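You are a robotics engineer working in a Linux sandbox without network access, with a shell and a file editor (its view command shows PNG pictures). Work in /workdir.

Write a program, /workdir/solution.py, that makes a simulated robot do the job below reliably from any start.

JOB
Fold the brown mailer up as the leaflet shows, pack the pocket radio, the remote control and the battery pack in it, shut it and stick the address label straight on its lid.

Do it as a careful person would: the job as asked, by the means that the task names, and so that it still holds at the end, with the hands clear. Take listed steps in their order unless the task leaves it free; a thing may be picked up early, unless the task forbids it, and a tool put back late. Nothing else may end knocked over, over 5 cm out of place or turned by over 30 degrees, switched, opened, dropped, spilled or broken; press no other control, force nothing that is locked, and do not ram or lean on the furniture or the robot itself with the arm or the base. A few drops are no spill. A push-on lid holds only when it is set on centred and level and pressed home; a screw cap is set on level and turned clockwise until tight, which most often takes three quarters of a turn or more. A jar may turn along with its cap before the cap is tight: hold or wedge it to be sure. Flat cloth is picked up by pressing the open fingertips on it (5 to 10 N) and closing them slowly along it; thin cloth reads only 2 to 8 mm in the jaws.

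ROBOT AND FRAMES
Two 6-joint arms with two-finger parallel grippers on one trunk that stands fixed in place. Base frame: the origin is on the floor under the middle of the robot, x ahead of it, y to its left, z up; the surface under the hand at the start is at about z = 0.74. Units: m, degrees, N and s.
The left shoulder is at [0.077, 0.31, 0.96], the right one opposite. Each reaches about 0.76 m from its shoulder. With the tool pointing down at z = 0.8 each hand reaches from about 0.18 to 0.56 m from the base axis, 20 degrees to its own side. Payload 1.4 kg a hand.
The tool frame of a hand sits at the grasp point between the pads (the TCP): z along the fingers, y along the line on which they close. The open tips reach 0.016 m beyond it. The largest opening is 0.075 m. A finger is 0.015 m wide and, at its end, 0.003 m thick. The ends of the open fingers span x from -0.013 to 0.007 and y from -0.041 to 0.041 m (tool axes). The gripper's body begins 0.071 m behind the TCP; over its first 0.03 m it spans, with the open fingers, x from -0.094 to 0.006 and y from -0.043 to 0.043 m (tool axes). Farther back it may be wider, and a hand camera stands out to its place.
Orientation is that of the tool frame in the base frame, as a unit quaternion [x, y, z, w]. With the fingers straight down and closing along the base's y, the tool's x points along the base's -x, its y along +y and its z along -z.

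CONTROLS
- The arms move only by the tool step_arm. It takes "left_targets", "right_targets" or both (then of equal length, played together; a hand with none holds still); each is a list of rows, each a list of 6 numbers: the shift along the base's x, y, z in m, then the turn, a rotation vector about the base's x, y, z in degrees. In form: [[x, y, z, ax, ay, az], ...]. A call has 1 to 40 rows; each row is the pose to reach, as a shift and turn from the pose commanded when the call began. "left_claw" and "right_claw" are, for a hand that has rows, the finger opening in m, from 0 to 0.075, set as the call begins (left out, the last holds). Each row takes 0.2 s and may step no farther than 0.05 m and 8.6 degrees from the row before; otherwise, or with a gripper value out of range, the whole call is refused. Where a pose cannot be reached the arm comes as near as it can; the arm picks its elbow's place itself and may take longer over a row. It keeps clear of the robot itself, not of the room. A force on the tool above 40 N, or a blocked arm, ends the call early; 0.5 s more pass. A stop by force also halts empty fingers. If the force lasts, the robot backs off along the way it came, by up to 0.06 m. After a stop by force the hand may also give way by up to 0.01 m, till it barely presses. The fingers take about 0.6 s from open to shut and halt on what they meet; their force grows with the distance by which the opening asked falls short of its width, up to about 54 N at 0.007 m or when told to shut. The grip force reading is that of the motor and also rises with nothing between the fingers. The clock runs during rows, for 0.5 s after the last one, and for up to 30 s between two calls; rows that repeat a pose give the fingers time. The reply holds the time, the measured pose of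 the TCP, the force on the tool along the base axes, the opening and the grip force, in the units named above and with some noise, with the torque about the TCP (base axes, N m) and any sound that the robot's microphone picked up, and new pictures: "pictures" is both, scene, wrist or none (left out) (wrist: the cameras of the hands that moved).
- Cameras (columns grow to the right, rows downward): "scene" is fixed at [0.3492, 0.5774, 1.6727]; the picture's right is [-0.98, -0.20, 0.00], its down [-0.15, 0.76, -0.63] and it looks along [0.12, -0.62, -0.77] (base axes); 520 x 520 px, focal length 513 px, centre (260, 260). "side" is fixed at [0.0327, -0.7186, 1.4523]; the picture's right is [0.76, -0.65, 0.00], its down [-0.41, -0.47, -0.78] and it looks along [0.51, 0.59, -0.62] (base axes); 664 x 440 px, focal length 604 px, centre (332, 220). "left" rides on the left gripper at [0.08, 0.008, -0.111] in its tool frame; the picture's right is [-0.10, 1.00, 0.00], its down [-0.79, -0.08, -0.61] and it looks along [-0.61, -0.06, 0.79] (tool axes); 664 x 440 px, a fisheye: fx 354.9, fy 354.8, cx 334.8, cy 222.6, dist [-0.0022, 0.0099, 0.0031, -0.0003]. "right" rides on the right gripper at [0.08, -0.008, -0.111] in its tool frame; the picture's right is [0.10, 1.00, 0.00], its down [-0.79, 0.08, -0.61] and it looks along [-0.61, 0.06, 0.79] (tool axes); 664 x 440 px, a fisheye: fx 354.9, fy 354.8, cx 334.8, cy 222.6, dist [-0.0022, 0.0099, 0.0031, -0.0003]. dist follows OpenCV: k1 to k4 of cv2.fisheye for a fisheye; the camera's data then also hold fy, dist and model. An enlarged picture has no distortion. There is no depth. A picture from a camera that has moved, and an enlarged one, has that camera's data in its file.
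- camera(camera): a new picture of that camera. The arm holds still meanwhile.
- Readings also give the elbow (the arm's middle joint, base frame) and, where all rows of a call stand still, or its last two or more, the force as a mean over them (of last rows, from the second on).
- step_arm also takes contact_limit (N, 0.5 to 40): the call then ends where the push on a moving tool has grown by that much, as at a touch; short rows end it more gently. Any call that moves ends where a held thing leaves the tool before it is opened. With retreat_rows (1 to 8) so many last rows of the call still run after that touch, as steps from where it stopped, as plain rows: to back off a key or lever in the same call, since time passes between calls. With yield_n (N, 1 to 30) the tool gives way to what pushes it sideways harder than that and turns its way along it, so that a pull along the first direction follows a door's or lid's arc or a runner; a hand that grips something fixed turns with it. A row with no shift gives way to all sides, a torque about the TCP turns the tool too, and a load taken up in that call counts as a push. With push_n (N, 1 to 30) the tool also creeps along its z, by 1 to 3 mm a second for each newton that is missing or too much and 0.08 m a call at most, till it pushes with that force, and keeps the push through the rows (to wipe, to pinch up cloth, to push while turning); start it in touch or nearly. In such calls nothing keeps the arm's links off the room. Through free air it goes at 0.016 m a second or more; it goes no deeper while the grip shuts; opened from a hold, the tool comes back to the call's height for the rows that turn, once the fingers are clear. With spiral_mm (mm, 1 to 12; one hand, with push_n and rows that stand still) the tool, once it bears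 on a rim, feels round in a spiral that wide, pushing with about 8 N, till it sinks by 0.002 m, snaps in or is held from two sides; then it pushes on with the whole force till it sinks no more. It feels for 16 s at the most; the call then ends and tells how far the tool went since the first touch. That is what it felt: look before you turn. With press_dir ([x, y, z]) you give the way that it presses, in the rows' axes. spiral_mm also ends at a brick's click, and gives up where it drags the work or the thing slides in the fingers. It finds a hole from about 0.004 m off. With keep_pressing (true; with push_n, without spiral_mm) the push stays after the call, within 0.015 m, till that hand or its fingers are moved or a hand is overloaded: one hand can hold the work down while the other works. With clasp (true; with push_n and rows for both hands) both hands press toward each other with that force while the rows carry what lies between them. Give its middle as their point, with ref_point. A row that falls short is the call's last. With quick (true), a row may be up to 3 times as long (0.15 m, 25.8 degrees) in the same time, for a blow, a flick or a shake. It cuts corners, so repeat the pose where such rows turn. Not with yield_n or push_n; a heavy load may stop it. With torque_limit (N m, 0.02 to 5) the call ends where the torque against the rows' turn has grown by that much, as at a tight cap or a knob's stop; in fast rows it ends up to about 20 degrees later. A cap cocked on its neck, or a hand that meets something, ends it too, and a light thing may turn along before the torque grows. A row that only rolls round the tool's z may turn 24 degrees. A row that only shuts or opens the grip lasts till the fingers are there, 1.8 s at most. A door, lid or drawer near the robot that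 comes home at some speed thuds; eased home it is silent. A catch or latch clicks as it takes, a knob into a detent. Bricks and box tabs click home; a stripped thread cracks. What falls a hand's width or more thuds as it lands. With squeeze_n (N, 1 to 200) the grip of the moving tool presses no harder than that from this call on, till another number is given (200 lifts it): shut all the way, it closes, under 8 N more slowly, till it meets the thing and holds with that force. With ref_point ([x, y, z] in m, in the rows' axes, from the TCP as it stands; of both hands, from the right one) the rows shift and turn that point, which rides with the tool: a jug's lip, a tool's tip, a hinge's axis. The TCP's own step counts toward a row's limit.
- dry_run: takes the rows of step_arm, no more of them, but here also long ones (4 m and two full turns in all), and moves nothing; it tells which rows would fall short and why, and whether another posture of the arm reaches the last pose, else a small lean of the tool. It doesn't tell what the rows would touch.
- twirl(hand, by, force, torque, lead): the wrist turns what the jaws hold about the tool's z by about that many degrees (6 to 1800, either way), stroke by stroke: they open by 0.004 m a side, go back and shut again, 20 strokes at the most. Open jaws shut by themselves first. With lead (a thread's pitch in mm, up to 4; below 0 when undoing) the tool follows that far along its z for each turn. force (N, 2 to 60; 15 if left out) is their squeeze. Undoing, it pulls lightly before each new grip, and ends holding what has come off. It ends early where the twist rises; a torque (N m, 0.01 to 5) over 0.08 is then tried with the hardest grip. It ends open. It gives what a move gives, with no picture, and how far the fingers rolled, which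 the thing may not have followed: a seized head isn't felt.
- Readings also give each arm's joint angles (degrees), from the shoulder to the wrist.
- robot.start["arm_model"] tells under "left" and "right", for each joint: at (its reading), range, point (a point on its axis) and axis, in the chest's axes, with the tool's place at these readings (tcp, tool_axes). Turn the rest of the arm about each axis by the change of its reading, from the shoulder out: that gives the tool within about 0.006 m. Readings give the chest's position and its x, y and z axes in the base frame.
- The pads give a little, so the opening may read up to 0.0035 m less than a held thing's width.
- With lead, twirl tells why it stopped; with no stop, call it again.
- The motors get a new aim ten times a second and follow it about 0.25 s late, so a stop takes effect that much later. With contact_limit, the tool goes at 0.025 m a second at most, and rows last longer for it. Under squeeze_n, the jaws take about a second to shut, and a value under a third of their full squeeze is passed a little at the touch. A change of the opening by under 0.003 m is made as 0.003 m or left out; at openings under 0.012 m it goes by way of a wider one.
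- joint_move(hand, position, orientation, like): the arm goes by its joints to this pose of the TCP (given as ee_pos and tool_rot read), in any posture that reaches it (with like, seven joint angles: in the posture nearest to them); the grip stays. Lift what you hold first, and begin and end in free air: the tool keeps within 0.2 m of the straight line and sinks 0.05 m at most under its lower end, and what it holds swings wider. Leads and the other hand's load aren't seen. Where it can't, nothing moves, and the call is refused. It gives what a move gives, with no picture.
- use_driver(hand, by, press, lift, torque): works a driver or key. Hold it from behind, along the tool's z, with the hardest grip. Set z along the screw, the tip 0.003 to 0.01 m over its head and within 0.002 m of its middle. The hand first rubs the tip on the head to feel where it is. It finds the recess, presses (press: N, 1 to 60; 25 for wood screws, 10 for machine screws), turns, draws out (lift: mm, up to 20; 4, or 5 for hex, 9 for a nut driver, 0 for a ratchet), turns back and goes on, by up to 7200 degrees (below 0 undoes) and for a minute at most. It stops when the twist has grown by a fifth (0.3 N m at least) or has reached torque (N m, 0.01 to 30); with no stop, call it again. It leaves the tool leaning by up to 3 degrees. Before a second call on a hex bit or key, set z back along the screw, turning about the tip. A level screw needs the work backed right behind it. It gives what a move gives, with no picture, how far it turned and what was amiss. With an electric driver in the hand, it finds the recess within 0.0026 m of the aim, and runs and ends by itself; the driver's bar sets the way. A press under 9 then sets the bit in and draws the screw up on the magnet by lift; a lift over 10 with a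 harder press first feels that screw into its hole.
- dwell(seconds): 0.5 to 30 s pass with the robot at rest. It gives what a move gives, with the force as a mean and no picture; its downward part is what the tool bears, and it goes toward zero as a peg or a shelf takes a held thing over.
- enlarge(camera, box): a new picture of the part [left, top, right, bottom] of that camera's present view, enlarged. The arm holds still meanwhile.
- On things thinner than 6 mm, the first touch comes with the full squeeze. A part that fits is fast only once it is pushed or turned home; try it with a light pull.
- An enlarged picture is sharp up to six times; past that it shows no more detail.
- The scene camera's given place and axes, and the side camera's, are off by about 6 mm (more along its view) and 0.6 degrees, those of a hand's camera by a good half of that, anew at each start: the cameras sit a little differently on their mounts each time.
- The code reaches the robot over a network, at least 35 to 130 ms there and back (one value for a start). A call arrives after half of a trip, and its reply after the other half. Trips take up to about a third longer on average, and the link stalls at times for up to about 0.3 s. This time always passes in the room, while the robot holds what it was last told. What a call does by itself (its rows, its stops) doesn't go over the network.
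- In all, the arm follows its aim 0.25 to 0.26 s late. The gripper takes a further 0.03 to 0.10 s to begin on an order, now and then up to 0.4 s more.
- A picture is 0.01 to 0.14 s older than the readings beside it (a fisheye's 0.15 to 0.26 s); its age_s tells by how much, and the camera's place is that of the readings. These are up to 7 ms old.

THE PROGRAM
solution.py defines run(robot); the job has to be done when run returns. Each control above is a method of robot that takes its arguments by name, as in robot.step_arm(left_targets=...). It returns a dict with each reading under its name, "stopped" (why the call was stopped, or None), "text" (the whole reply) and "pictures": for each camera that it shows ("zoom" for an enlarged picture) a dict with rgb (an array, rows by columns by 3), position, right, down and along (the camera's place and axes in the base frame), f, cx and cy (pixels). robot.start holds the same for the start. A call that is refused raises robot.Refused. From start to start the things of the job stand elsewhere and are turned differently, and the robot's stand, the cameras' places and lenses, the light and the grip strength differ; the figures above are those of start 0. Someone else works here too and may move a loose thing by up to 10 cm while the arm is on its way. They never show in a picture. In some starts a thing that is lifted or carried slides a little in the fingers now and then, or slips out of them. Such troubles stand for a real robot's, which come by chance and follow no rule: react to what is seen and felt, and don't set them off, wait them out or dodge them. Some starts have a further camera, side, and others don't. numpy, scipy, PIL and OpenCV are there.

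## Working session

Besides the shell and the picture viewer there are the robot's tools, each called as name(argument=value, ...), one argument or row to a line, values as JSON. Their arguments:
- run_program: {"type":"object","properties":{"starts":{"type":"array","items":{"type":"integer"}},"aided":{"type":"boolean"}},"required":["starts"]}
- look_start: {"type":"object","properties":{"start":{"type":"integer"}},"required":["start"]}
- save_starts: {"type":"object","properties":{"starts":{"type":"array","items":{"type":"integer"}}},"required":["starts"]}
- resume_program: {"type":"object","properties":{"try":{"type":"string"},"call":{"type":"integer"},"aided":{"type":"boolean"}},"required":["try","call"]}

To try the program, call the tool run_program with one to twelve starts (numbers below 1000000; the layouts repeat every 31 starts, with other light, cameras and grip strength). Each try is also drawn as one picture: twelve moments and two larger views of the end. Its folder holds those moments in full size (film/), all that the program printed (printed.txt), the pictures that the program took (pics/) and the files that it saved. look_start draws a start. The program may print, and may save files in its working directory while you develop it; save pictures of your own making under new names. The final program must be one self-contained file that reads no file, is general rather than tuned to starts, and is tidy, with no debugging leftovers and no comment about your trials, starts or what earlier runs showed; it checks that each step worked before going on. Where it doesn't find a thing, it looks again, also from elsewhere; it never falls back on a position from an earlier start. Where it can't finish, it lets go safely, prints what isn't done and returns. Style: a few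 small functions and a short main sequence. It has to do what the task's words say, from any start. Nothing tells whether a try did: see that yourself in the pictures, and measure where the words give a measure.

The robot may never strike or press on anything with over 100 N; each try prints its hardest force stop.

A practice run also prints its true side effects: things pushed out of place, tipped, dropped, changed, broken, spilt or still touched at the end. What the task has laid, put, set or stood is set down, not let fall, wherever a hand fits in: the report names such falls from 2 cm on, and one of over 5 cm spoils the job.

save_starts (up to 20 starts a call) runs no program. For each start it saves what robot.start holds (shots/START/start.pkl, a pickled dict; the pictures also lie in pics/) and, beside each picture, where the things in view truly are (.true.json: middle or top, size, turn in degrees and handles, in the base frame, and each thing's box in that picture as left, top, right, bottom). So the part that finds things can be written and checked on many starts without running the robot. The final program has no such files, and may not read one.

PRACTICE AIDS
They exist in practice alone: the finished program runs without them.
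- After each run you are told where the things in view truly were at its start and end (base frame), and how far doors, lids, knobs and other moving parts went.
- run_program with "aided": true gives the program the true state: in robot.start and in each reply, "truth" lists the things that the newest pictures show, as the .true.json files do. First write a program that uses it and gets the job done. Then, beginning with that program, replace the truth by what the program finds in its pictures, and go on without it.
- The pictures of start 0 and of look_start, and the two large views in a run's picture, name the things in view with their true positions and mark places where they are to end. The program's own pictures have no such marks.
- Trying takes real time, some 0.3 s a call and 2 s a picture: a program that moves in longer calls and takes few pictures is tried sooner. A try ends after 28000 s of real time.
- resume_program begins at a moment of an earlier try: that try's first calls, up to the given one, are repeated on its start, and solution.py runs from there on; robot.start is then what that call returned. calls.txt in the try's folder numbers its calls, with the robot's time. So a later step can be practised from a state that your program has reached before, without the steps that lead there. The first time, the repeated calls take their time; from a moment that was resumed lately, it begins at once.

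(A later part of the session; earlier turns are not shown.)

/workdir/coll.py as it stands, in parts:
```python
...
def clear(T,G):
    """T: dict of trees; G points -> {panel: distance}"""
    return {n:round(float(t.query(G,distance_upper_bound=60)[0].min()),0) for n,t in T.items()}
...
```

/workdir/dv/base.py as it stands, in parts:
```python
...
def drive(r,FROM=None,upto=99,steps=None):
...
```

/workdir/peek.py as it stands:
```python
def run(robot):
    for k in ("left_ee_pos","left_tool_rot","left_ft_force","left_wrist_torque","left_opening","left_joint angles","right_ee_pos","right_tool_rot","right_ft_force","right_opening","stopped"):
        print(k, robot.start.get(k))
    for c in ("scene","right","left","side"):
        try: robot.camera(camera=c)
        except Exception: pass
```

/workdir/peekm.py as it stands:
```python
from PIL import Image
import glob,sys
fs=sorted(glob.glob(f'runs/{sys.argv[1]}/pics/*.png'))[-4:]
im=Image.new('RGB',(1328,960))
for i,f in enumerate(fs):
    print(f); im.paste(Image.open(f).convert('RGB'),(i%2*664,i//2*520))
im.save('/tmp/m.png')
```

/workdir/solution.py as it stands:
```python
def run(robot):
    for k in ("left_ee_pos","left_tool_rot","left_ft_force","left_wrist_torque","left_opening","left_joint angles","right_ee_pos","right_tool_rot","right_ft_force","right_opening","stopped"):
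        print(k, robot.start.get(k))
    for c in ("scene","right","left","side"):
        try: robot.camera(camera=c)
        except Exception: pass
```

View /tmp/m.png

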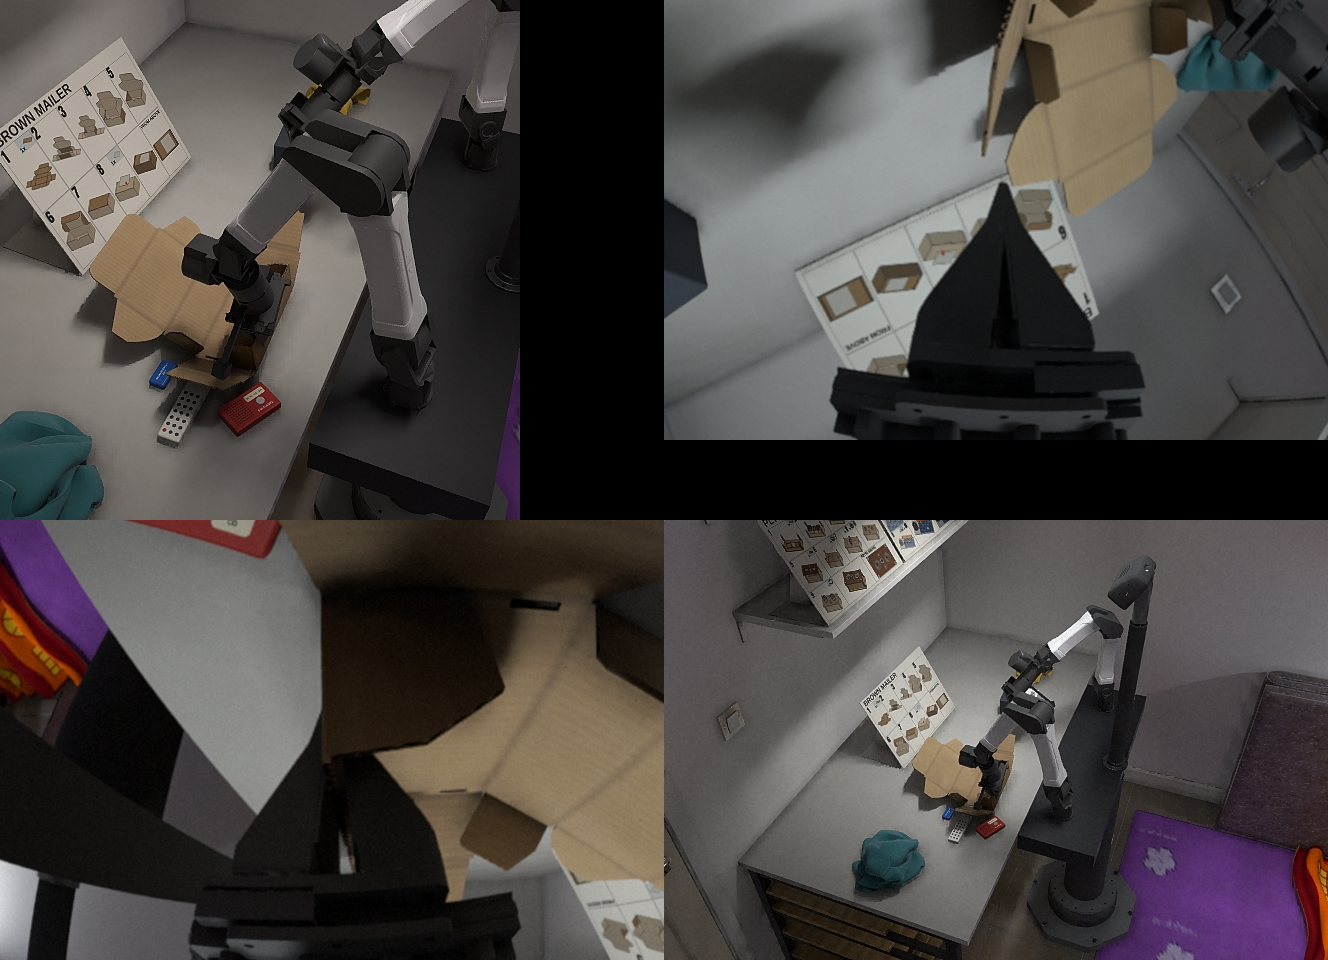

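```bash
cd /workdir; cat > dv/w.py <<'E'
_fs=fold_side
def fold_side(job,arm):
    if arm is job.right: WATCH.update({'fold_back_ear','raise_outer','release'})
    _fs(job,arm); WATCH.clear()
def run(r):
    CAMS[:]=['scene','side']; AT[:]=[]
    drive(r,upto=4)
E
./b w
```

```text
2022 solution.py
```

run_program(
  starts=[1050],
  aided=true,
)

```text
start 1050: the program ran to its end; ended at 373 s after 242 calls; force stops 0; side effects: none; picture: runs/158_start1050/film.png
truly, at the start (base frame, m): brown mailer middle [0.314, 0.035, 0.741], turned -102.0 degrees; pocket radio middle [0.297, 0.339, 0.748], turned -110.0 degrees; brown mailer inside top [0.318, 0.034, 0.743], turned -102.0 degrees; remote control middle [0.382, 0.385, 0.748], turned -90.0 degrees; battery pack middle [0.446, 0.337, 0.748], turned -91.0 degrees; address label middle [0.393, -0.326, 0.815], turned -84.0 degrees; brown mailer front wall middle [0.228, 0.053, 0.741], turned to 0.0 degrees (shut 90.0, open 0.0); brown mailer right outer wall middle [0.286, -0.095, 0.741], turned to -0.0 degrees (shut 90.0, open 0.0); brown mailer right front ear middle [0.204, -0.063, 0.741], turned to -0.0 degrees (shut 90.0, open 0.0); brown mailer right wall top middle [0.278, -0.131, 0.741], turned to 0.0 degrees (shut 90.0, open 0.0); brown mailer back wall middle [0.4, 0.016, 0.741], turned to -0.0 degrees (shut 90.0, open 0.0); brown mailer right back ear middle [0.373, -0.1, 0.741], turned to 0.0 degrees (shut 90.0, open 0.0); brown mailer left inner wall middle [0.358, 0.237, 0.741], turned to 0.0 degrees (shut 90.0, open 0.0); brown mailer left wall top middle [0.35, 0.201, 0.741], turned to 0.0 degrees (shut 90.0, open 0.0); brown mailer right inner wall middle [0.27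, -0.167, 0.741], turned to 0.0 degrees (shut 90.0, open 0.0); brown mailer left front ear middle [0.254, 0.169, 0.741], turned to -0.0 degrees (shut 90.0, open 0.0)
truly, at the end (base frame, m): brown mailer middle [0.395, 0.143, 0.742], turned -89.0 degrees; pocket radio middle [0.297, 0.339, 0.748], turned -110.0 degrees; brown mailer inside top [0.399, 0.143, 0.743], turned -89.0 degrees; remote control middle [0.382, 0.385, 0.748], turned -90.0 degrees; battery pack middle [0.446, 0.337, 0.748], turned -91.0 degrees; address label middle [0.393, -0.326, 0.815], turned -84.0 degrees; brown mailer left inner wall middle [0.393, 0.321, 0.814], turned to 1.2 degrees (shut 90.0, open 0.0); brown mailer left wall top middle [0.393, 0.295, 0.789], turned to 1.2 degrees (shut 90.0, open 0.0); brown mailer left front ear middle [0.362, 0.238, 0.775], turned to 88.2 degrees (shut 90.0, open 0.0); brown mailer right inner wall middle [0.397, -0.034, 0.816], turned to 1.3 degrees (shut 90.0, open 0.0); brown mailer left outer wall middle [0.393, 0.267, 0.764], turned to 41.5 degrees (shut 90.0, open 0.0); brown mailer left back ear middle [0.453, 0.243, 0.781], turned to 80.3 degrees (shut 90.0, open 0.0); brown mailer front wall middle [0.339, 0.142, 0.775], turned to 87.2 degrees (shut 90.0, open 0.0); brown mailer right wall top middle [0.397, -0.008, 0.79], turned to 1.3 degrees (shut 90.0, open 0.0); brown mailer left lid wing middle [0.529, 0.257, 0.83], turned to 0.9 degrees (shut 90.0, open 0.0); brown mailer right outer wall middle [0.396, 0.02, 0.765], turned to 43.0 degrees (shut 90.0, open 0.0)
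truly, parts that move: brown mailer front wall turns from 90 (shut) to 0 (open) degrees: 0 at the start, -2.6 to 160.2 on the way, 87.2 at the end; brown mailer right outer wall turns from 90 (shut) to 0 (open) degrees: -0 at the start, -0 to 86.5 on the way, 43 at the end; brown mailer right front ear turns from 90 (shut) to 0 (open) degrees: -0 at the start, -68.8 to 162.9 on the way, 86.6 at the end; brown mailer right wall top turns from 90 (shut) to 0 (open) degrees: 0 at the start, -0.7 to 11.6 on the way, 1.3 at the end; brown mailer back wall turns from 90 (shut) to 0 (open) degrees: -0 at the start, -0.2 to 109.8 on the way, 45.9 at the end; brown mailer right back ear turns from 90 (shut) to 0 (open) degrees: 0 at the start, 0 to 147.2 on the way, 86.8 at the end; brown mailer left inner wall turns from 90 (shut) to 0 (open) degrees: 0 at the start, 0 to 11.8 on the way, 1.2 at the end; brown mailer left wall top turns from 90 (shut) to 0 (open) degrees: 0 at the start, 0 to 12.6 on the way, 1.2 at the end
all done 238 calls
```

```bash
cd /workdir; ./b; W=230 ./lg 158 | tail -16; n=$(grep -n "STEP 3" runs/158_start1050/log.txt | cut -d: -f1); tail -n +$n runs/158_start1050/log.txt | grep -v LOOK | sed 's/<[a-z_]*:[0-9]*//g; s/  */ /g; s/\[ /[/g; s/ \]/]/g' | cut -c1-170
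```

```text
1907 solution.py
LOOK 12 #154 steady:1062<fold_side:1286<fold_side:2019 m0.96 [395.1 -0.7 -90.2] > [397.8 -1.3 -91.3] err [0.8 0.7 -0.3] fr=82>80(83) ba=50>51(49) Lfrea=80>80(88) Rfrea=-36>-36(-38)
EAR left front ear 90 88.4
LOOK 13 #161 steady:1062<fold_side:1286<fold_side:2019 m0.93 [397.8 -1.3 -91.3] > [399.1 -0.5 -91.2] err [1.1 1.5 -0.2] fr=80>78(83) ba=51>48(46) Lfrea=90>90(88) Rfrea=-36>-36(-38) Lbaea=80>80(?)
EAR left back ear 84 None
LOOK 14 #174 fold_side:1294<fold_side:2019 m0.94 [399.1 -0.5 -91.2] > [404.8 -5.8 -91.6] err [0.8 1.2 0.4] fr=86>84(?) ba=48>49(?) Lfrea=90>90(88) Rfrea=-36>-36(-38) Lbaea=84>84(80) Lou=40>41(42) Lto=3>5(1)
MARK 3 call 175 t 300.3 real 240 pics 42
STEP 3 fold_right
LOOK 15 #182 steady:1062<slide:1057<fold_side:1277<fold_side:2019 m0.94 [395. 140. -90.] > [393.7 136.1 -90.3] err [-0.3 -0.9 0.7] fr=83>81(83) ba=49>49(47) Lfrea=90>90(88) Rfrea=-36>-36(-38) Lbaea=84>84(80) Lou=41>40(42) Lto=5>4(
LOOK 16 #189 steady:1062<fold_side:1286<fold_side:2019 m0.96 [393.7 136.1 -90.3] > [396.1 138.5 -89.4] err [0.1 -2.5 0.6] fr=81>81(82) ba=49>50(47) Lfrea=90>90(88) Rfrea=80>80(87) Lbaea=84>84(80) Lou=40>39(42) Lto=4>4(1)
EAR right front ear 87 86.6
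LOOK 17 #204 steady:1062<fold_side:1286<fold_side:2019 m0.95 [396.1 138.5 -89.4] > [396.1 138.8 -89.5] err [1.1 -2.2 0.5] fr=81>80(83) ba=50>47(44) Lfrea=90>90(88) Rfrea=87>87(87) Lbaea=84>84(80) Rbaea=80>80(?) Lou=39>39(42) Lto=4
EAR right back ear 84 None
LOOK 18 #237 fold_side:1294<fold_side:2019 m0.88 [396.1 138.8 -89.5] > [395.2 139.9 -88.9] err [0.2 -3.1 0.1] fr=86>81(87) ba=47>48(?) Lfrea=90>90(88) Rfrea=87>87(?) Lbaea=84>84(80) Rbaea=84>84(?) Lou=39>39(42) Rou=40>43(43) Lto=4
MARK 4 call 238 t 373.1 real 320 pics 75
PRINT all done 238 calls
END [395. 143. -89.] Lin=1 Lto=1 Lfrea=88 Rin=1 Lou=42 Lbaea=80 fr=87 Rto=1 Lwi=1 Rou=43 adla[469. -10. 75.]+5 pora[-198. -95. 8.]-21 reco[-242. -9. 8.]-1 bapa[-193. 54. 8.]-2
STEP 3 fold_right
 #176 t304 grab_front:1196 L[-55 -67 121]>[-54 -67 120] o34.9 f[0 0 0] s4 
 #177 t305 grab_front:1197 L[-55 -58 34]>[-55 -59 34] o34.9 f[1 1 -2] s1 
 #178 t307 grab_front:1198 L[-55 -58 34]>[-55 -59 34] o2.2 f[0 0 -1] s2 
 #179 t308 slide:1053 L[-55 -58 34]>[-55 -58 34] o2.2 f[1 1 -1] s2 
 #180 t311 slide:1055 L[-55 -58 34]>[-54 -59 33] o2.2 f[-1 -2 4] s2 
 #181 t312 steady:1061 L[-55 -58 34]>[-55 -60 32] o2.2 f[-1 -1 -6] s7 
 #183 t316 fold_front_ear:1252 R[96 -98 107]>[97 -99 105] o0.0 f[0 0 0] s2 other s7
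 #184 t317 fold_front_ear:1253 R[96 -89 31]>[96 -89 30] o0.0 f[0 0 -1] s3 other s6
 #185 t321 fold_front_ear:1254 R[72 -39 37]>[76 -42 36] o0.0 f[-2 -1 -2] s3 other s8
 #186 t324 fold_front_ear:1255 R[121 -46 113]>[122 -45 113] o0.0 f[1 0 1] s4 other s7
 #187 t328 fold_side:1285 R[266 -35 150]>[268 -38 147] o75.1 f[0 0 1] s1 other s9
 #188 t329 steady:1061 L[-59 -58 34]>[-61 -59 31] o2.2 f[-1 -2 -6] s5 
EAR right front ear 87 86.6
 #190 t330 fold_back_ear:1235 R[187 89 96]>[187 90 98] o0.0 f[-1 0 0] s6 other s6
 W fr=82 Lou=42 [0. -2. 1.]
 #193 t332 fold_back_ear:1236 R[132 89 11]>[132 91 14] o0.0 f[-2 1 -1] s4 other s5
 W fr=82 Lou=42 [1. -2. 1.]
 #196 t339 fold_back_ear:1237 R[66 56 39]>[70 61 39] o0.0 f[-2 1 -2] s5 other s7
 W Rbaea=147 fr=82 ba=44 Lou=42 [0. -2. 1.]
 #199 t342 fold_back_ear:1239 R[138 60 81]>[138 61 82] o0.0 f[0 0 1] s2 other s6
 W fr=82 Rbaea=81 Lou=42 [1. -2. 1.]
 #202 t344 fold_side:1285 R[269 -36 150]>[268 -35 150] o74.5 f[1 0 2] s1 other s7
 #203 t345 steady:1061 L[-60 -58 34]>[-61 -60 31] o2.2 f[-1 -1 -6] s7 
EAR right back ear 84 None
 #205 t347 raise_outer:1264 R[275 -15 120]>[274 -14 121] o0.0 f[-1 1 -1] s4 other s6
 W fr=83 Lou=42 ba=44 [1. -2. 1.]
 #208 t349 raise_outer:1265 L[-60 -58 84]>[-61 -60 81] o2.2 f[0 0 3] s2 R[270 -25 55]>[270 -27 55] o0.0 f[-1 1 0] s3 
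 W fr=57 Lou=42 [8. -3. 1.]
 #211 t351 raise_outer:1266 R[215 -25 20]>[222 -18 16] o0.0 f[-2 0 1] s6 
 W fr=61 Lou=42 [7. -13. -0.]
 #214 t353 raise_outer:1267 L[-60 -58 34]>[-66 -64 31] o2.2 f[2 2 -11] s13 R[205 -15 55]>[210 -12 51] o0.0 f[-2 0 1] s3 
 W Rin=11 fr=84 Rto=12 Lou=42 Rou=14 [3. -12. -1.]
 #217 t358 raise_outer:1268 R[100 -15 85]>[96 -13 89] o0.0 f[-2 0 0] s3 other s11
 W fr=84 Rou=86 Lou=42 [3. -12. -1.]
 #220 t361 raise_outer:1269 R[220 -15 170]>[220 -12 171] o0.0 f[0 -1 0] s2 other s12
 W fr=84 Lou=42 ba=45 [3. -12. -1.]
 #223 t364 release:1067 L[-60 -51 34]>[-64 -50 34] o2.2 f[1 0 -6] s6 
 W fr=93 Lou=42 ba=46 [-4. -8. -0.]
 #226 t365 release:1068 L[-60 -56 34]>[-62 -57 33] o2.2 f[0 0 0] s1 
 W fr=87 Lou=42 ba=46 [1. -4. -0.]
 #229 t366 let_go:800 L[-60 -56 34]>[-61 -58 33] o30.2 f[0 0 0] s4 
 W fr=87 Lou=42 ba=46 [1. -4. -0.]
 #232 t368 let_go:801 L[-60 -56 134]>[-60 -56 134] o30.2 f[0 0 1] s1 
 W fr=87 Lou=42 Rou=43 ba=46 [1. -4. -0.]
 #235 t371 fold_side:1294 L[-111 -36 150]>[-111 -36 149] o75.1 f[0 0 1] s2 R[269 -36 150]>[269 -33 151] o75.1 f[-1 0 -1] s2 
MARK 4 call 238 t 373.1 real 320 pics 75
PRINT all done 238 calls
END [395. 143. -89.] Lin=1 Lto=1 Lfrea=88 Rin=1 Lou=42 Lbaea=80 fr=87 Rto=1 Lwi=1 Rou=43 adla[469. -10. 75.]+5 pora[-198. -95. 8.]-21 reco[-242. -9. 8.]-1 bapa[-193. 54. 
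```

```bash
cd /workdir; cp peek.py solution.py
```

```text
(no output)
```

resume_program(
  try="156_start1050",
  call=184,
)

```text
start 1050: the program ran to its end; ended at 332 s after 4 calls; force stops 0; side effects: ml box front is still touched; ml box right inner is still touched; picture: runs/159_start1050/film.png
truly, at the start (base frame, m): brown mailer middle [0.314, 0.035, 0.741], turned -102.0 degrees; pocket radio middle [0.297, 0.339, 0.748], turned -110.0 degrees; brown mailer inside top [0.318, 0.034, 0.743], turned -102.0 degrees; remote control middle [0.382, 0.385, 0.748], turned -90.0 degrees; battery pack middle [0.446, 0.337, 0.748], turned -91.0 degrees; address label middle [0.393, -0.326, 0.815], turned -84.0 degrees; brown mailer front wall middle [0.228, 0.053, 0.741], turned to 0.0 degrees (shut 90.0, open 0.0); brown mailer right outer wall middle [0.286, -0.095, 0.741], turned to -0.0 degrees (shut 90.0, open 0.0); brown mailer right front ear middle [0.204, -0.063, 0.741], turned to -0.0 degrees (shut 90.0, open 0.0); brown mailer right wall top middle [0.278, -0.131, 0.741], turned to 0.0 degrees (shut 90.0, open 0.0); brown mailer back wall middle [0.4, 0.016, 0.741], turned to -0.0 degrees (shut 90.0, open 0.0); brown mailer right back ear middle [0.373, -0.1, 0.741], turned to 0.0 degrees (shut 90.0, open 0.0); brown mailer left inner wall middle [0.358, 0.237, 0.741], turned to 0.0 degrees (shut 90.0, open 0.0); brown mailer left wall top middle [0.35, 0.201, 0.741], turned to 0.0 degrees (shut 90.0, open 0.0); brown mailer right inner wall middle [0.27, -0.167, 0.741], turned to 0.0 degrees (shut 90.0, open 0.0); brown mailer left front ear middle [0.254, 0.169, 0.741], turned to -0.0 degrees (shut 90.0,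 open 0.0)
truly, at the end (base frame, m): brown mailer middle [0.356, 0.173, 0.778], turned -89.0 degrees; pocket radio middle [0.294, 0.341, 0.748], turned -113.0 degrees; brown mailer inside top [0.36, 0.173, 0.777], turned -89.0 degrees; remote control middle [0.382, 0.385, 0.748], turned -90.0 degrees; battery pack middle [0.446, 0.337, 0.748], turned -91.0 degrees; address label middle [0.393, -0.326, 0.815], turned -84.0 degrees; brown mailer right inner wall middle [0.361, -0.033, 0.792], turned to -0.1 degrees (shut 90.0, open 0.0); brown mailer left front ear middle [0.328, 0.272, 0.834], turned to 88.0 degrees (shut 90.0, open 0.0); brown mailer front wall middle [0.306, 0.176, 0.839], turned to 53.0 degrees (shut 90.0, open 0.0); brown mailer right wall top middle [0.36, 0.004, 0.79], turned to -0.1 degrees (shut 90.0, open 0.0); brown mailer right outer wall middle [0.359, 0.041, 0.787], turned to 0.3 degrees (shut 90.0, open 0.0); brown mailer left outer wall middle [0.365, 0.299, 0.789], turned to 40.1 degrees (shut 90.0, open 0.0); brown mailer left wall top middle [0.376, 0.329, 0.807], turned to 1.1 degrees (shut 90.0, open 0.0); brown mailer left inner wall middle [0.388, 0.358, 0.827], turned to 1.1 degrees (shut 90.0, open 0.0); brown mailer left back ear middle [0.433, 0.274, 0.767], turned to 78.7 degrees (shut 90.0, open 0.0); brown mailer right front ear middle [0.332, 0.08, 0.847], turned to 86.0 degrees (shut 90.0, open 0.0)
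truly, parts that move: brown mailer front wall turns from 90 (shut) to 0 (open) degrees: 0 at the start, -0.5 to 160.8 on the way, 53 at the end; brown mailer right outer wall turns from 90 (shut) to 0 (open) degrees: -0 at the start, -0 to 0.7 on the way, 0.3 at the end; brown mailer right front ear turns from 90 (shut) to 0 (open) degrees: -0 at the start, -71.3 to 162.9 on the way, 86 at the end; brown mailer right wall top turns from 90 (shut) to 0 (open) degrees: 0 at the start, -0.1 to 0 on the way, -0.1 at the end; brown mailer back wall turns from 90 (shut) to 0 (open) degrees: -0 at the start, -0.1 to 108.6 on the way, 29.6 at the end; brown mailer right back ear turns from 90 (shut) to 0 (open) degrees: 0 at the start, 0 to 146.8 on the way, 80.9 at the end; brown mailer left inner wall turns from 90 (shut) to 0 (open) degrees: 0 at the start, 0 to 11.4 on the way, 1.1 at the end; brown mailer left wall top turns from 90 (shut) to 0 (open) degrees: 0 at the start, -0.1 to 12.2 on the way, 1.1 at the end
left_ee_pos [0.3079, 0.2316, 0.8378]
left_tool_rot [0.711, 0.665, -0.11, 0.2]
left_ft_force [0.3, 1.4, -1.5]
left_wrist_torque [0.05, -0.01, 0.0]
left_opening 0.0022
left_joint angles [9.2, -2.6, 0.0, 141.6, 29.7, 65.9, -82.1]
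right_ee_pos [0.3464, -0.047, 0.7651]
right_tool_rot [0.116, 0.882, 0.408, 0.204]
right_ft_force [0.1, -1.0, 1.0]
right_opening 0.0
stopped None
```

```bash
cd /workdir; python3 peekm.py 159_start1050; ./b
```

```text
runs/159_start1050/pics/219_scene.png
runs/159_start1050/pics/220_right.png
runs/159_start1050/pics/221_left.png
runs/159_start1050/pics/222_side.png
1907 solution.py
```

View /tmp/m.png

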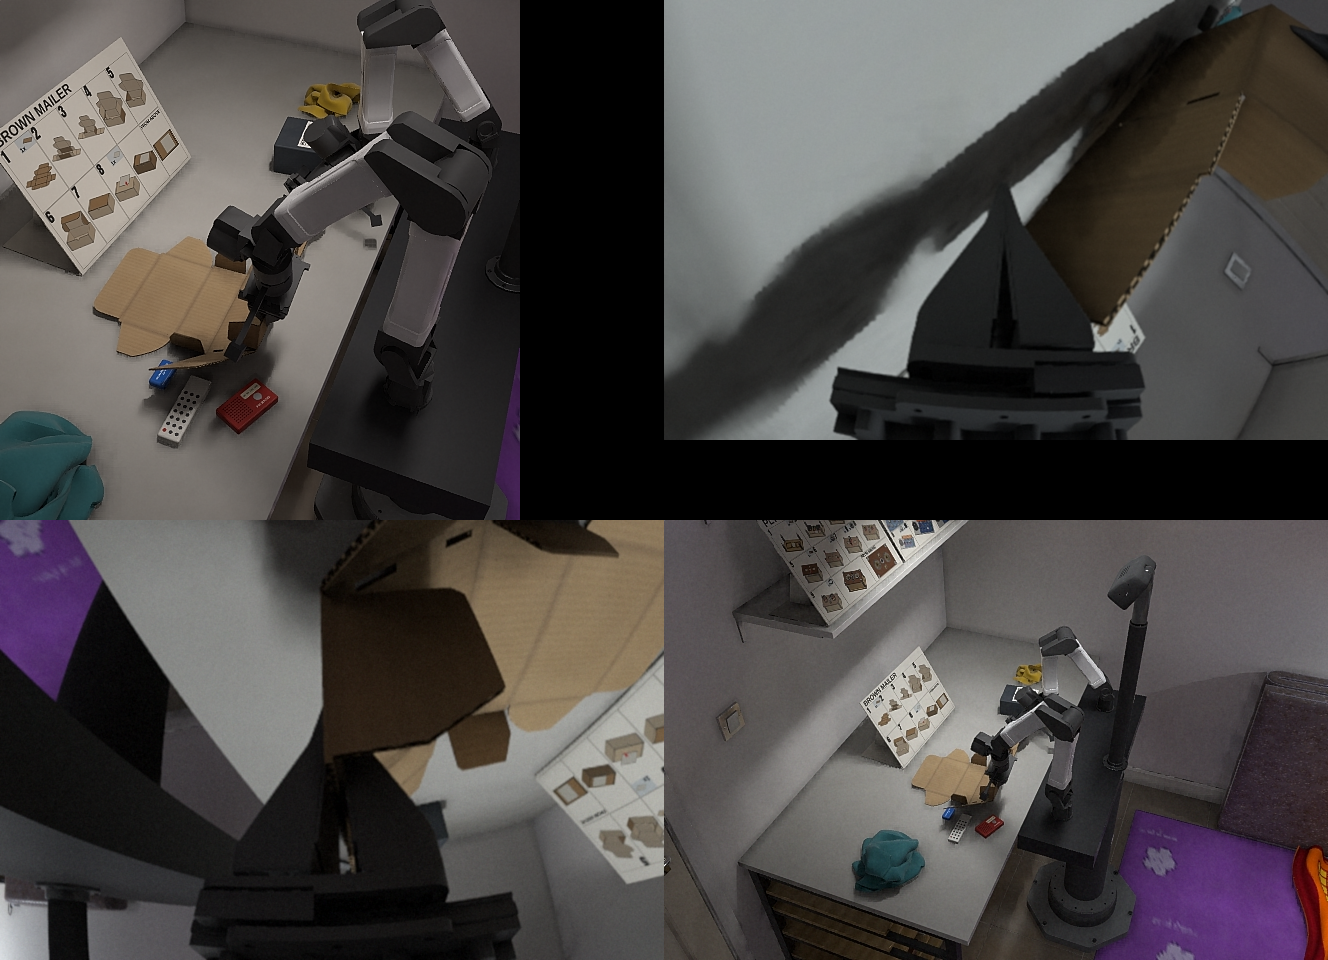

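```bash
cd /workdir; cp peek.py solution.py
```

```text
(no output)
```

resume_program(
  try="156_start1050",
  call=170,
)

```text
start 1050: the program ran to its end; ended at 305 s after 4 calls; force stops 0; side effects: ml box front is still touched; ml box right back ear is still touched; picture: runs/160_start1050/film.png
truly, at the start (base frame, m): brown mailer middle [0.314, 0.035, 0.741], turned -102.0 degrees; pocket radio middle [0.297, 0.339, 0.748], turned -110.0 degrees; brown mailer inside top [0.318, 0.034, 0.743], turned -102.0 degrees; remote control middle [0.382, 0.385, 0.748], turned -90.0 degrees; battery pack middle [0.446, 0.337, 0.748], turned -91.0 degrees; address label middle [0.393, -0.326, 0.815], turned -84.0 degrees; brown mailer front wall middle [0.228, 0.053, 0.741], turned to 0.0 degrees (shut 90.0, open 0.0); brown mailer right outer wall middle [0.286, -0.095, 0.741], turned to -0.0 degrees (shut 90.0, open 0.0); brown mailer right front ear middle [0.204, -0.063, 0.741], turned to -0.0 degrees (shut 90.0, open 0.0); brown mailer right wall top middle [0.278, -0.131, 0.741], turned to 0.0 degrees (shut 90.0, open 0.0); brown mailer back wall middle [0.4, 0.016, 0.741], turned to -0.0 degrees (shut 90.0, open 0.0); brown mailer right back ear middle [0.373, -0.1, 0.741], turned to 0.0 degrees (shut 90.0, open 0.0); brown mailer left inner wall middle [0.358, 0.237, 0.741], turned to 0.0 degrees (shut 90.0, open 0.0); brown mailer left wall top middle [0.35, 0.201, 0.741], turned to 0.0 degrees (shut 90.0, open 0.0); brown mailer right inner wall middle [0.27, -0.167, 0.741], turned to 0.0 degrees (shut 90.0, open 0.0); brown mailer left front ear middle [0.254, 0.169, 0.741], turned to -0.0 degrees (shut 90.0, open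 0.0)
truly, at the end (base frame, m): brown mailer middle [0.376, 0.17, 0.741], turned -86.0 degrees; pocket radio middle [0.297, 0.339, 0.748], turned -110.0 degrees; brown mailer inside top [0.38, 0.171, 0.743], turned -86.0 degrees; remote control middle [0.382, 0.385, 0.748], turned -90.0 degrees; battery pack middle [0.446, 0.337, 0.748], turned -91.0 degrees; brown mailer right back ear middle [0.459, 0.079, 0.775], turned to 84.8 degrees (shut 90.0, open 0.0); brown mailer left front ear middle [0.337, 0.263, 0.775], turned to 88.0 degrees (shut 90.0, open 0.0); brown mailer front wall middle [0.32, 0.166, 0.775], turned to 86.7 degrees (shut 90.0, open 0.0); brown mailer left outer wall middle [0.367, 0.294, 0.763], turned to 39.9 degrees (shut 90.0, open 0.0); brown mailer right outer wall middle [0.385, 0.038, 0.742], turned to 0.1 degrees (shut 90.0, open 0.0); brown mailer right lid wing middle [0.549, 0.07, 0.786], turned to 0.1 degrees (shut 90.0, open 0.0); brown mailer right front ear middle [0.351, 0.072, 0.775], turned to 86.0 degrees (shut 90.0, open 0.0); brown mailer right wall top middle [0.388, 0.001, 0.742], turned to -0.1 degrees (shut 90.0, open 0.0); brown mailer left wall top middle [0.365, 0.323, 0.787], turned to 1.1 degrees (shut 90.0, open 0.0); brown mailer back wall middle [0.462, 0.176, 0.753], turned to 20.2 degrees (shut 90.0, open 0.0); brown mailer right inner wall middle [0.39, -0.036, 0.742], turned to -0.1 degrees (shut 90.0, open 0.0)
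truly, parts that move: brown mailer front wall turns from 90 (shut) to 0 (open) degrees: 0 at the start, -0.5 to 160.8 on the way, 86.7 at the end; brown mailer right outer wall turns from 90 (shut) to 0 (open) degrees: -0 at the start, -0 to 0.7 on the way, 0.1 at the end; brown mailer right front ear turns from 90 (shut) to 0 (open) degrees: -0 at the start, -71.3 to 162.9 on the way, 86 at the end; brown mailer right wall top turns from 90 (shut) to 0 (open) degrees: 0 at the start, -0.1 to 0 on the way, -0.1 at the end; brown mailer back wall turns from 90 (shut) to 0 (open) degrees: -0 at the start, -0.1 to 108.6 on the way, 20.2 at the end; brown mailer right back ear turns from 90 (shut) to 0 (open) degrees: 0 at the start, 0 to 84.8 on the way, 84.8 at the end; brown mailer left inner wall turns from 90 (shut) to 0 (open) degrees: 0 at the start, 0 to 11.4 on the way, 1.2 at the end; brown mailer left wall top turns from 90 (shut) to 0 (open) degrees: 0 at the start, -0.1 to 12.2 on the way, 1.1 at the end
left_ee_pos [0.3186, 0.2198, 0.777]
left_tool_rot [0.704, 0.684, -0.106, 0.158]
left_ft_force [0.2, 2.9, 4.7]
left_wrist_torque [0.03, 0.02, 0.37]
left_opening 0.0022
left_joint angles [13.8, 13.7, 0.0, 141.1, 15.9, 70.1, -76.3]
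right_ee_pos [0.4507, 0.0741, 0.7948]
right_tool_rot [-0.013, 0.93, 0.093, 0.357]
right_ft_force [-0.8, -2.8, 1.2]
right_opening 0.0
stopped None
```

```bash
cd /workdir; python3 peekm.py 160_start1050; ./b
```

```text
runs/160_start1050/pics/204_scene.png
runs/160_start1050/pics/205_right.png
runs/160_start1050/pics/206_left.png
runs/160_start1050/pics/207_side.png
1907 solution.py
```

View /tmp/m.png

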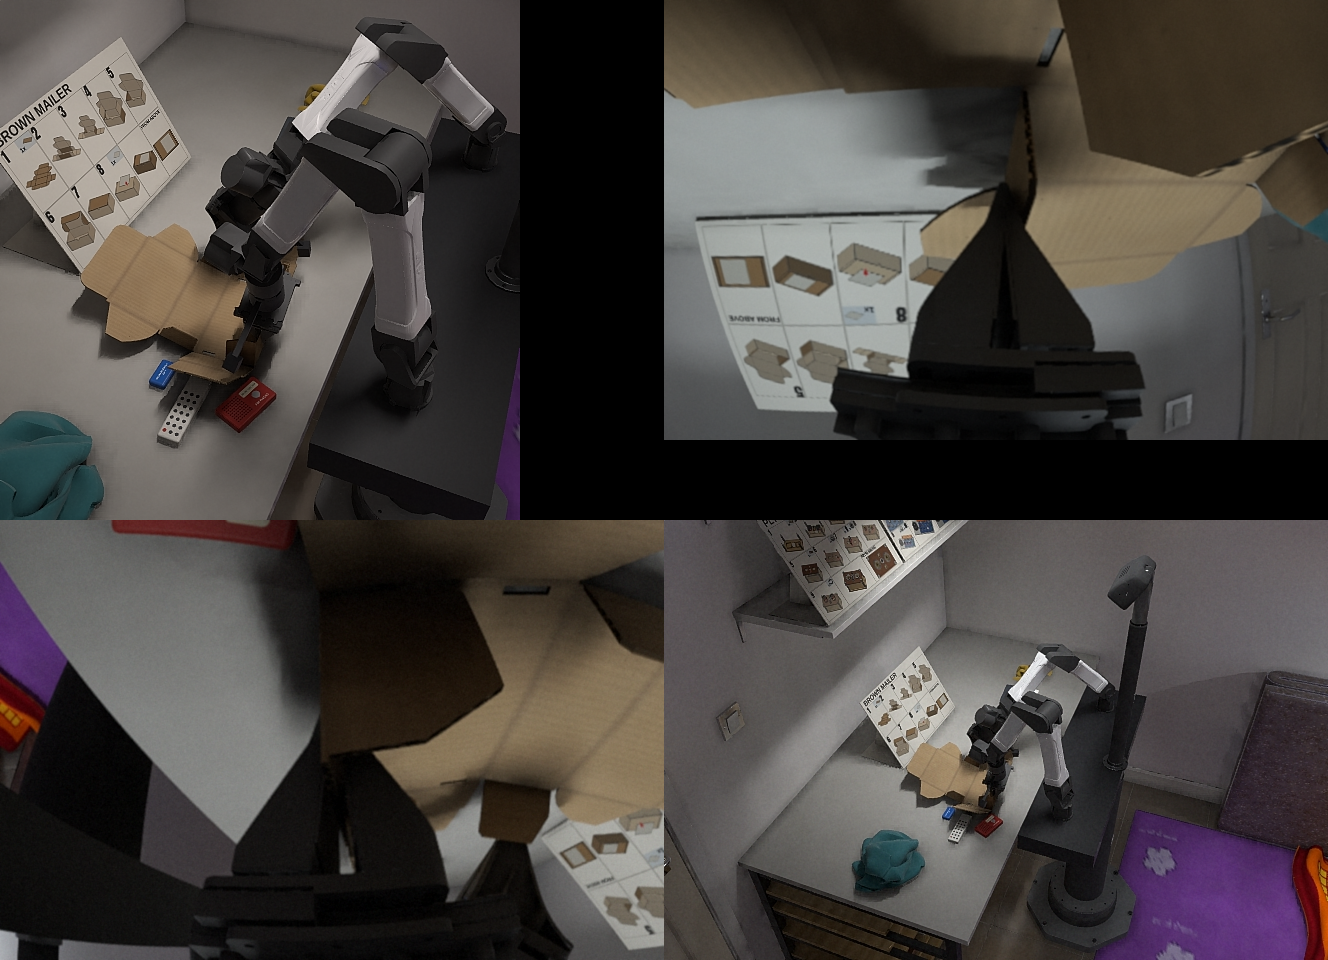

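```bash
cd /workdir; cp peek.py solution.py
```

```text
(no output)
```

resume_program(
  try="156_start1050",
  call=169,
)

```text
start 1050: the program ran to its end; ended at 299 s after 4 calls; force stops 0; side effects: ml box front is still touched; picture: runs/161_start1050/film.png
truly, at the start (base frame, m): brown mailer middle [0.314, 0.035, 0.741], turned -102.0 degrees; pocket radio middle [0.297, 0.339, 0.748], turned -110.0 degrees; brown mailer inside top [0.318, 0.034, 0.743], turned -102.0 degrees; remote control middle [0.382, 0.385, 0.748], turned -90.0 degrees; battery pack middle [0.446, 0.337, 0.748], turned -91.0 degrees; address label middle [0.393, -0.326, 0.815], turned -84.0 degrees; brown mailer front wall middle [0.228, 0.053, 0.741], turned to 0.0 degrees (shut 90.0, open 0.0); brown mailer right outer wall middle [0.286, -0.095, 0.741], turned to -0.0 degrees (shut 90.0, open 0.0); brown mailer right front ear middle [0.204, -0.063, 0.741], turned to -0.0 degrees (shut 90.0, open 0.0); brown mailer right wall top middle [0.278, -0.131, 0.741], turned to 0.0 degrees (shut 90.0, open 0.0); brown mailer back wall middle [0.4, 0.016, 0.741], turned to -0.0 degrees (shut 90.0, open 0.0); brown mailer right back ear middle [0.373, -0.1, 0.741], turned to 0.0 degrees (shut 90.0, open 0.0); brown mailer left inner wall middle [0.358, 0.237, 0.741], turned to 0.0 degrees (shut 90.0, open 0.0); brown mailer left wall top middle [0.35, 0.201, 0.741], turned to 0.0 degrees (shut 90.0, open 0.0); brown mailer right inner wall middle [0.27, -0.167, 0.741], turned to 0.0 degrees (shut 90.0, open 0.0); brown mailer left front ear middle [0.254, 0.169, 0.741], turned to -0.0 degrees (shut 90.0, open 0.0)
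truly, at the end (base frame, m): brown mailer middle [0.395, 0.141, 0.742], turned -90.0 degrees; pocket radio middle [0.297, 0.339, 0.748], turned -110.0 degrees; brown mailer inside top [0.399, 0.141, 0.743], turned -90.0 degrees; remote control middle [0.382, 0.385, 0.748], turned -90.0 degrees; battery pack middle [0.446, 0.337, 0.748], turned -91.0 degrees; address label middle [0.393, -0.326, 0.815], turned -84.0 degrees; brown mailer right back ear middle [0.472, 0.022, 0.765], turned to 0.2 degrees (shut 90.0, open 0.0); brown mailer left front ear middle [0.36, 0.237, 0.777], turned to 88.1 degrees (shut 90.0, open 0.0); brown mailer front wall middle [0.337, 0.141, 0.775], turned to 82.6 degrees (shut 90.0, open 0.0); brown mailer left outer wall middle [0.394, 0.265, 0.764], turned to 40.5 degrees (shut 90.0, open 0.0); brown mailer right lid wing middle [0.529, 0.029, 0.831], turned to 0.1 degrees (shut 90.0, open 0.0); brown mailer right outer wall middle [0.395, 0.008, 0.742], turned to 0.3 degrees (shut 90.0, open 0.0); brown mailer right wall top middle [0.396, -0.029, 0.742], turned to -0.1 degrees (shut 90.0, open 0.0); brown mailer left wall top middle [0.394, 0.294, 0.788], turned to 1.2 degrees (shut 90.0, open 0.0); brown mailer right inner wall middle [0.396, -0.066, 0.742], turned to -0.1 degrees (shut 90.0, open 0.0); brown mailer left back ear middle [0.454, 0.241, 0.781], turned to 78.8 degrees (shut 90.0, open 0.0)
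truly, parts that move: brown mailer front wall turns from 90 (shut) to 0 (open) degrees: 0 at the start, -0.5 to 160.8 on the way, 82.6 at the end; brown mailer right outer wall turns from 90 (shut) to 0 (open) degrees: -0 at the start, -0 to 0.7 on the way, 0.3 at the end; brown mailer right front ear turns from 90 (shut) to 0 (open) degrees: -0 at the start, -71.3 to 162.9 on the way, 86.1 at the end; brown mailer right wall top turns from 90 (shut) to 0 (open) degrees: 0 at the start, -0.1 to 0 on the way, -0.1 at the end; brown mailer back wall turns from 90 (shut) to 0 (open) degrees: -0 at the start, -0.1 to 108.6 on the way, 47 at the end; brown mailer right back ear turns from 90 (shut) to 0 (open) degrees: 0 at the start, 0 to 0.2 on the way, 0.2 at the end; brown mailer left inner wall turns from 90 (shut) to 0 (open) degrees: 0 at the start, 0 to 11.4 on the way, 1.2 at the end; brown mailer left wall top turns from 90 (shut) to 0 (open) degrees: 0 at the start, -0.1 to 12.2 on the way, 1.2 at the end
left_ee_pos [0.3371, 0.2014, 0.787]
left_tool_rot [0.72, 0.654, -0.108, 0.204]
left_ft_force [1.6, -0.9, 7.4]
left_wrist_torque [0.15, -0.03, 0.08]
left_opening 0.0022
left_joint angles [14.6, 13.0, 0.0, 140.0, 13.3, 66.9, -78.0]
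right_ee_pos [0.4863, 0.0027, 0.759]
right_tool_rot [-0.011, 0.893, 0.448, 0.043]
right_ft_force [-2.2, -1.3, 2.1]
right_opening 0.0
stopped None
```

resume_program(
  try="156_start1050",
  call=159,
)

```text
start 1050: the program ran to its end; ended at 279 s after 4 calls; force stops 0; side effects: ml box front is still touched; picture: runs/162_start1050/film.png
truly, at the start (base frame, m): brown mailer middle [0.314, 0.035, 0.741], turned -102.0 degrees; pocket radio middle [0.297, 0.339, 0.748], turned -110.0 degrees; brown mailer inside top [0.318, 0.034, 0.743], turned -102.0 degrees; remote control middle [0.382, 0.385, 0.748], turned -90.0 degrees; battery pack middle [0.446, 0.337, 0.748], turned -91.0 degrees; address label middle [0.393, -0.326, 0.815], turned -84.0 degrees; brown mailer front wall middle [0.228, 0.053, 0.741], turned to 0.0 degrees (shut 90.0, open 0.0); brown mailer right outer wall middle [0.286, -0.095, 0.741], turned to -0.0 degrees (shut 90.0, open 0.0); brown mailer right front ear middle [0.204, -0.063, 0.741], turned to -0.0 degrees (shut 90.0, open 0.0); brown mailer right wall top middle [0.278, -0.131, 0.741], turned to 0.0 degrees (shut 90.0, open 0.0); brown mailer back wall middle [0.4, 0.016, 0.741], turned to -0.0 degrees (shut 90.0, open 0.0); brown mailer right back ear middle [0.373, -0.1, 0.741], turned to 0.0 degrees (shut 90.0, open 0.0); brown mailer left inner wall middle [0.358, 0.237, 0.741], turned to 0.0 degrees (shut 90.0, open 0.0); brown mailer left wall top middle [0.35, 0.201, 0.741], turned to 0.0 degrees (shut 90.0, open 0.0); brown mailer right inner wall middle [0.27, -0.167, 0.741], turned to 0.0 degrees (shut 90.0, open 0.0); brown mailer left front ear middle [0.254, 0.169, 0.741],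 turned to -0.0 degrees (shut 90.0, open 0.0)
truly, at the end (base frame, m): brown mailer middle [0.394, 0.139, 0.742], turned -90.0 degrees; pocket radio middle [0.297, 0.339, 0.748], turned -110.0 degrees; brown mailer inside top [0.398, 0.139, 0.744], turned -90.0 degrees; remote control middle [0.382, 0.385, 0.748], turned -90.0 degrees; battery pack middle [0.446, 0.337, 0.748], turned -91.0 degrees; address label middle [0.393, -0.326, 0.815], turned -84.0 degrees; brown mailer left front ear middle [0.36, 0.235, 0.777], turned to 88.1 degrees (shut 90.0, open 0.0); brown mailer front wall middle [0.336, 0.139, 0.776], turned to 82.9 degrees (shut 90.0, open 0.0); brown mailer left outer wall middle [0.395, 0.263, 0.764], turned to 40.5 degrees (shut 90.0, open 0.0); brown mailer left wall top middle [0.395, 0.292, 0.788], turned to 1.2 degrees (shut 90.0, open 0.0); brown mailer left back ear middle [0.453, 0.238, 0.781], turned to 78.8 degrees (shut 90.0, open 0.0); brown mailer left inner wall middle [0.395, 0.319, 0.812], turned to 1.2 degrees (shut 90.0, open 0.0); brown mailer back wall middle [0.471, 0.139, 0.767], turned to 47.0 degrees (shut 90.0, open 0.0); brown mailer right front ear middle [0.32, 0.026, 0.773], turned to -39.9 degrees (shut 90.0, open 0.0); label feeder middle [0.431, -0.322, 0.777], turned -84.0 degrees; brown mailer left lid wing middle [0.528, 0.251, 0.831], turned to 0.9 degrees (shut 90.0, open 0.0)
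truly, parts that move: brown mailer front wall turns from 90 (shut) to 0 (open) degrees: 0 at the start, -0.5 to 160.8 on the way, 82.9 at the end; brown mailer right outer wall turns from 90 (shut) to 0 (open) degrees: -0 at the start, -0 to 0.7 on the way, 0.4 at the end; brown mailer right front ear turns from 90 (shut) to 0 (open) degrees: -0 at the start, -71.3 to 0.1 on the way, -39.9 at the end; brown mailer right wall top turns from 90 (shut) to 0 (open) degrees: 0 at the start, -0.1 to 0 on the way, -0.1 at the end; brown mailer back wall turns from 90 (shut) to 0 (open) degrees: -0 at the start, -0.1 to 108.6 on the way, 47 at the end; brown mailer right back ear turns from 90 (shut) to 0 (open) degrees: 0 at the start, 0 to 0.2 on the way, 0.2 at the end; brown mailer left inner wall turns from 90 (shut) to 0 (open) degrees: 0 at the start, 0 to 11.4 on the way, 1.2 at the end; brown mailer left wall top turns from 90 (shut) to 0 (open) degrees: 0 at the start, -0.1 to 12.2 on the way, 1.2 at the end
left_ee_pos [0.3368, 0.1998, 0.7873]
left_tool_rot [0.721, 0.652, -0.11, 0.204]
left_ft_force [1.3, 0.1, 9.1]
left_wrist_torque [0.3, -0.04, 0.01]
left_opening 0.0022
left_joint angles [14.8, 13.1, 0.0, 139.8, 13.6, 66.6, -78.2]
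right_ee_pos [0.3551, -0.1936, 0.9006]
right_tool_rot [0.017, 0.958, 0.28, 0.058]
right_ft_force [1.9, -0.1, 0.3]
right_opening 0.0745
stopped None
```

```bash
cd /workdir; ./b; cat refit.py; cat src/p3_survey.py
```

```text
1907 solution.py
import pickle,json,sys,types,cv2,numpy as np
sol=types.ModuleType('sol'); sys.modules['sol']=sol; exec(compile(open('solution.py').read(),'solution.py','exec'),sol.__dict__); from sol import *
def load_case(run,k):
    c=pickle.load(open(f'runs/{run}/cases.pkl','rb'))[k]
    job=Job.__new__(Job); job.__dict__.update(pickle.loads(c['job'])); return job,c
class Link:
    def __init__(s,pics): s.pics=pics
    def camera(s,camera): return {'pictures':s.pics}
def with_case(job,c):
    job.link=Link({s['arm']:dict(s['lens'],rgb=cv2.imdecode(s['jpg'],1)) for s in c['seen']})
def with_files(job,c,files):
    pics={}
    for s in c['seen']:
        arm=getattr(job,s['arm']); tip,R=s['read']; L=s['lens']
        m=R.T@(np.array(L['position'])*1e3-tip); M=R.T@np.array([L[k] for k in('right','down','along')]).T
        j=json.load(open(files[arm.name]+'.json')); A=np.array([j[k] for k in('right','down','along')]).T
        R2=Rotation.from_matrix(A@M.T).as_matrix(); arm.read=np.array(j['position'])*1e3-R2@m,R2; arm.q=arm.inverse(*arm.read)
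        pics[arm.name]=dict(L,**{k:j[k] for k in('position','right','down','along')},rgb=cv2.imread(files[arm.name]+'.png')[...,::-1].copy())
    job.link=Link(pics)
def show(job): return f"m{job.match:.2f} {job.box.pose.round(1)} "+' '.join(f"{k}={v:.0f}" for k,v in job.fold.items() if k in job.mailer.panels and abs(v)>1.5)


# ---------------------------------------------------------------- calibration

STAGE = Place(370, -45, -90)
SEEN_TIPS = np.array([[4, -39.2, -1], [4, 39.2, -1]])    # ends of the open fingers as a camera shows them
ARM_SPREAD = np.r_[.8, 1.2, 1.2, 3, 2, 2, [2] * 3, [.3] * 3, 10, 7, 4, .4, .3, .5]


def survey_poses(side):
    """Poses over the table that vary every joint; both hands can take them at once."""
    return [STAGE.aim((side * x, y, z), tool) for x, y, z, tool in (
        (130, -30, 190, closing_x(side, 15, -5)),
        (110, 30, 130, closing_x(side, 50, -10)),
        (115, 70, 125, closing_y(side, -12, -32)),
        (120, -60, 125, closing_y(side, -10, -15)),
        (125, 20, 135, closing_y(side, 38, -15)),
        (120, -10, 125, closing_x(side, 20, -35)),
        (130, -20, 140, closing_x(side, 8, 12)))]


def fingertip_pixels(views):
    """Where the open fingers end in a hand's pictures: the top of what is dark in all of them."""
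    light, (tip, R) = np.exp(np.max([view.light for view in views], 0)), views[-1].arm.pose(views[-1].q)
    ends = []
    for u, v in views[-1].project(tip + SEEN_TIPS @ R.T).astype(int):
        patch = light[v - 25:v + 25, u - 25:u + 25]
        dark = patch < (np.median(patch[:8]) + np.percentile(patch[-12:], 10)) / 2
        labels = cv2.connectedComponents(dark.astype(np.uint8))[1]
        rows, columns = np.nonzero(labels == np.bincount(labels[-1], dark[-1]).argmax())
        top = rows < rows.min() + 8
        ends.append((columns[top].mean() + u - 24.5, rows[top].mean() + v - 24.5))
    return np.array(ends)


def adjust_arms(arms, mailer, views):
    """Find the arms' errors that make all views of the flat mailer agree; returns the worst misfit."""
    last = {view.arm: view for view in views}
    ends = {arm: fingertip_pixels([view for view in views if view.arm is arm]) for arm in arms}

    def misfits(values):
        for arm, part in zip(arms, values[3:].reshape(2, -1)):
            arm.offset, arm.mounting, arm.shift, sag = np.split(part, [6, 12, 15])
            arm.sag = SAG + np.r_[0, sag, 0, 0]
        mailer.put(*values[:3])
        for view in views:
            view.locate()
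        return [misfit(view, mailer, mailer.state, view.found) for view in views]

    def residual(values):
        errors = [.3 * errors for errors in misfits(values)]
        for arm in arms:
            tip, R = arm.pose(last[arm].q)
            errors.append(2 * (last[arm].project(tip + SEEN_TIPS @ R.T) - ends[arm]).ravel())
        return np.concatenate(errors)

    values = mean = np.r_[mailer.place.pose, np.zeros(2 * len(ARM_SPREAD))]
    for scale in (30, 10, 5, 3, 2):
        values = solve(residual, values, mean, np.r_[40, 40, 10, ARM_SPREAD, ARM_SPREAD], scale)[0]
    worst = max(np.median(abs(errors)) for errors in misfits(values))
    for arm in arms:
        arm.aim = Aim(*arm.pose(), np.zeros(6))
    return worst


def calibrate(robot, mailer, views):
    """Match each view with the flat mailer, first roughly and then by the arms' improved model."""
    for least in (1, 3, 5):
        good = []
        for view in views:
            view.locate()
            view.hide_arms()
            if least == 1:
                search(mailer, view, (150, -550), (850, 450), range(-160, -19, 5), 5, .5)
            if fit(mailer, [view], {}, (12, 3), (40, 30, 22, 16, 10, 6, 4, 3)) > .7 and view.found[0].sum() > 50:
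                good.append(view)
        if min(sum(view.arm is arm for view in good) for arm in robot.arms) < least:
            raise Trouble("the flat mailer was not seen well")
        worst = adjust_arms(robot.arms, mailer, good)
    if worst > 2.5:
        raise Trouble("the views of the mailer do not agree")


def table_edge(views):
    """The x at which the dark floor gives way to the table."""
    xs = np.arange(150, 430, 3.)
    grid = np.stack(np.meshgrid(xs, np.arange(-500, 500, 10), [TABLE]), -1)[:, :, 0]
    total = count = 0
    for view in views:
        pixels = view.project(grid)
        seen = sample(view.clear * ((view.tint("brown") < .7) | (view.light < 4.2)), pixels)
        total, count = total + (seen * np.clip(sample(view.light, pixels), 4, 4.6)).sum(0), count + seen.sum(0)
    light = (total + 4) / (count + 1)
    return xs[2 + np.argmax(light[4:] - light[:-4])]
```

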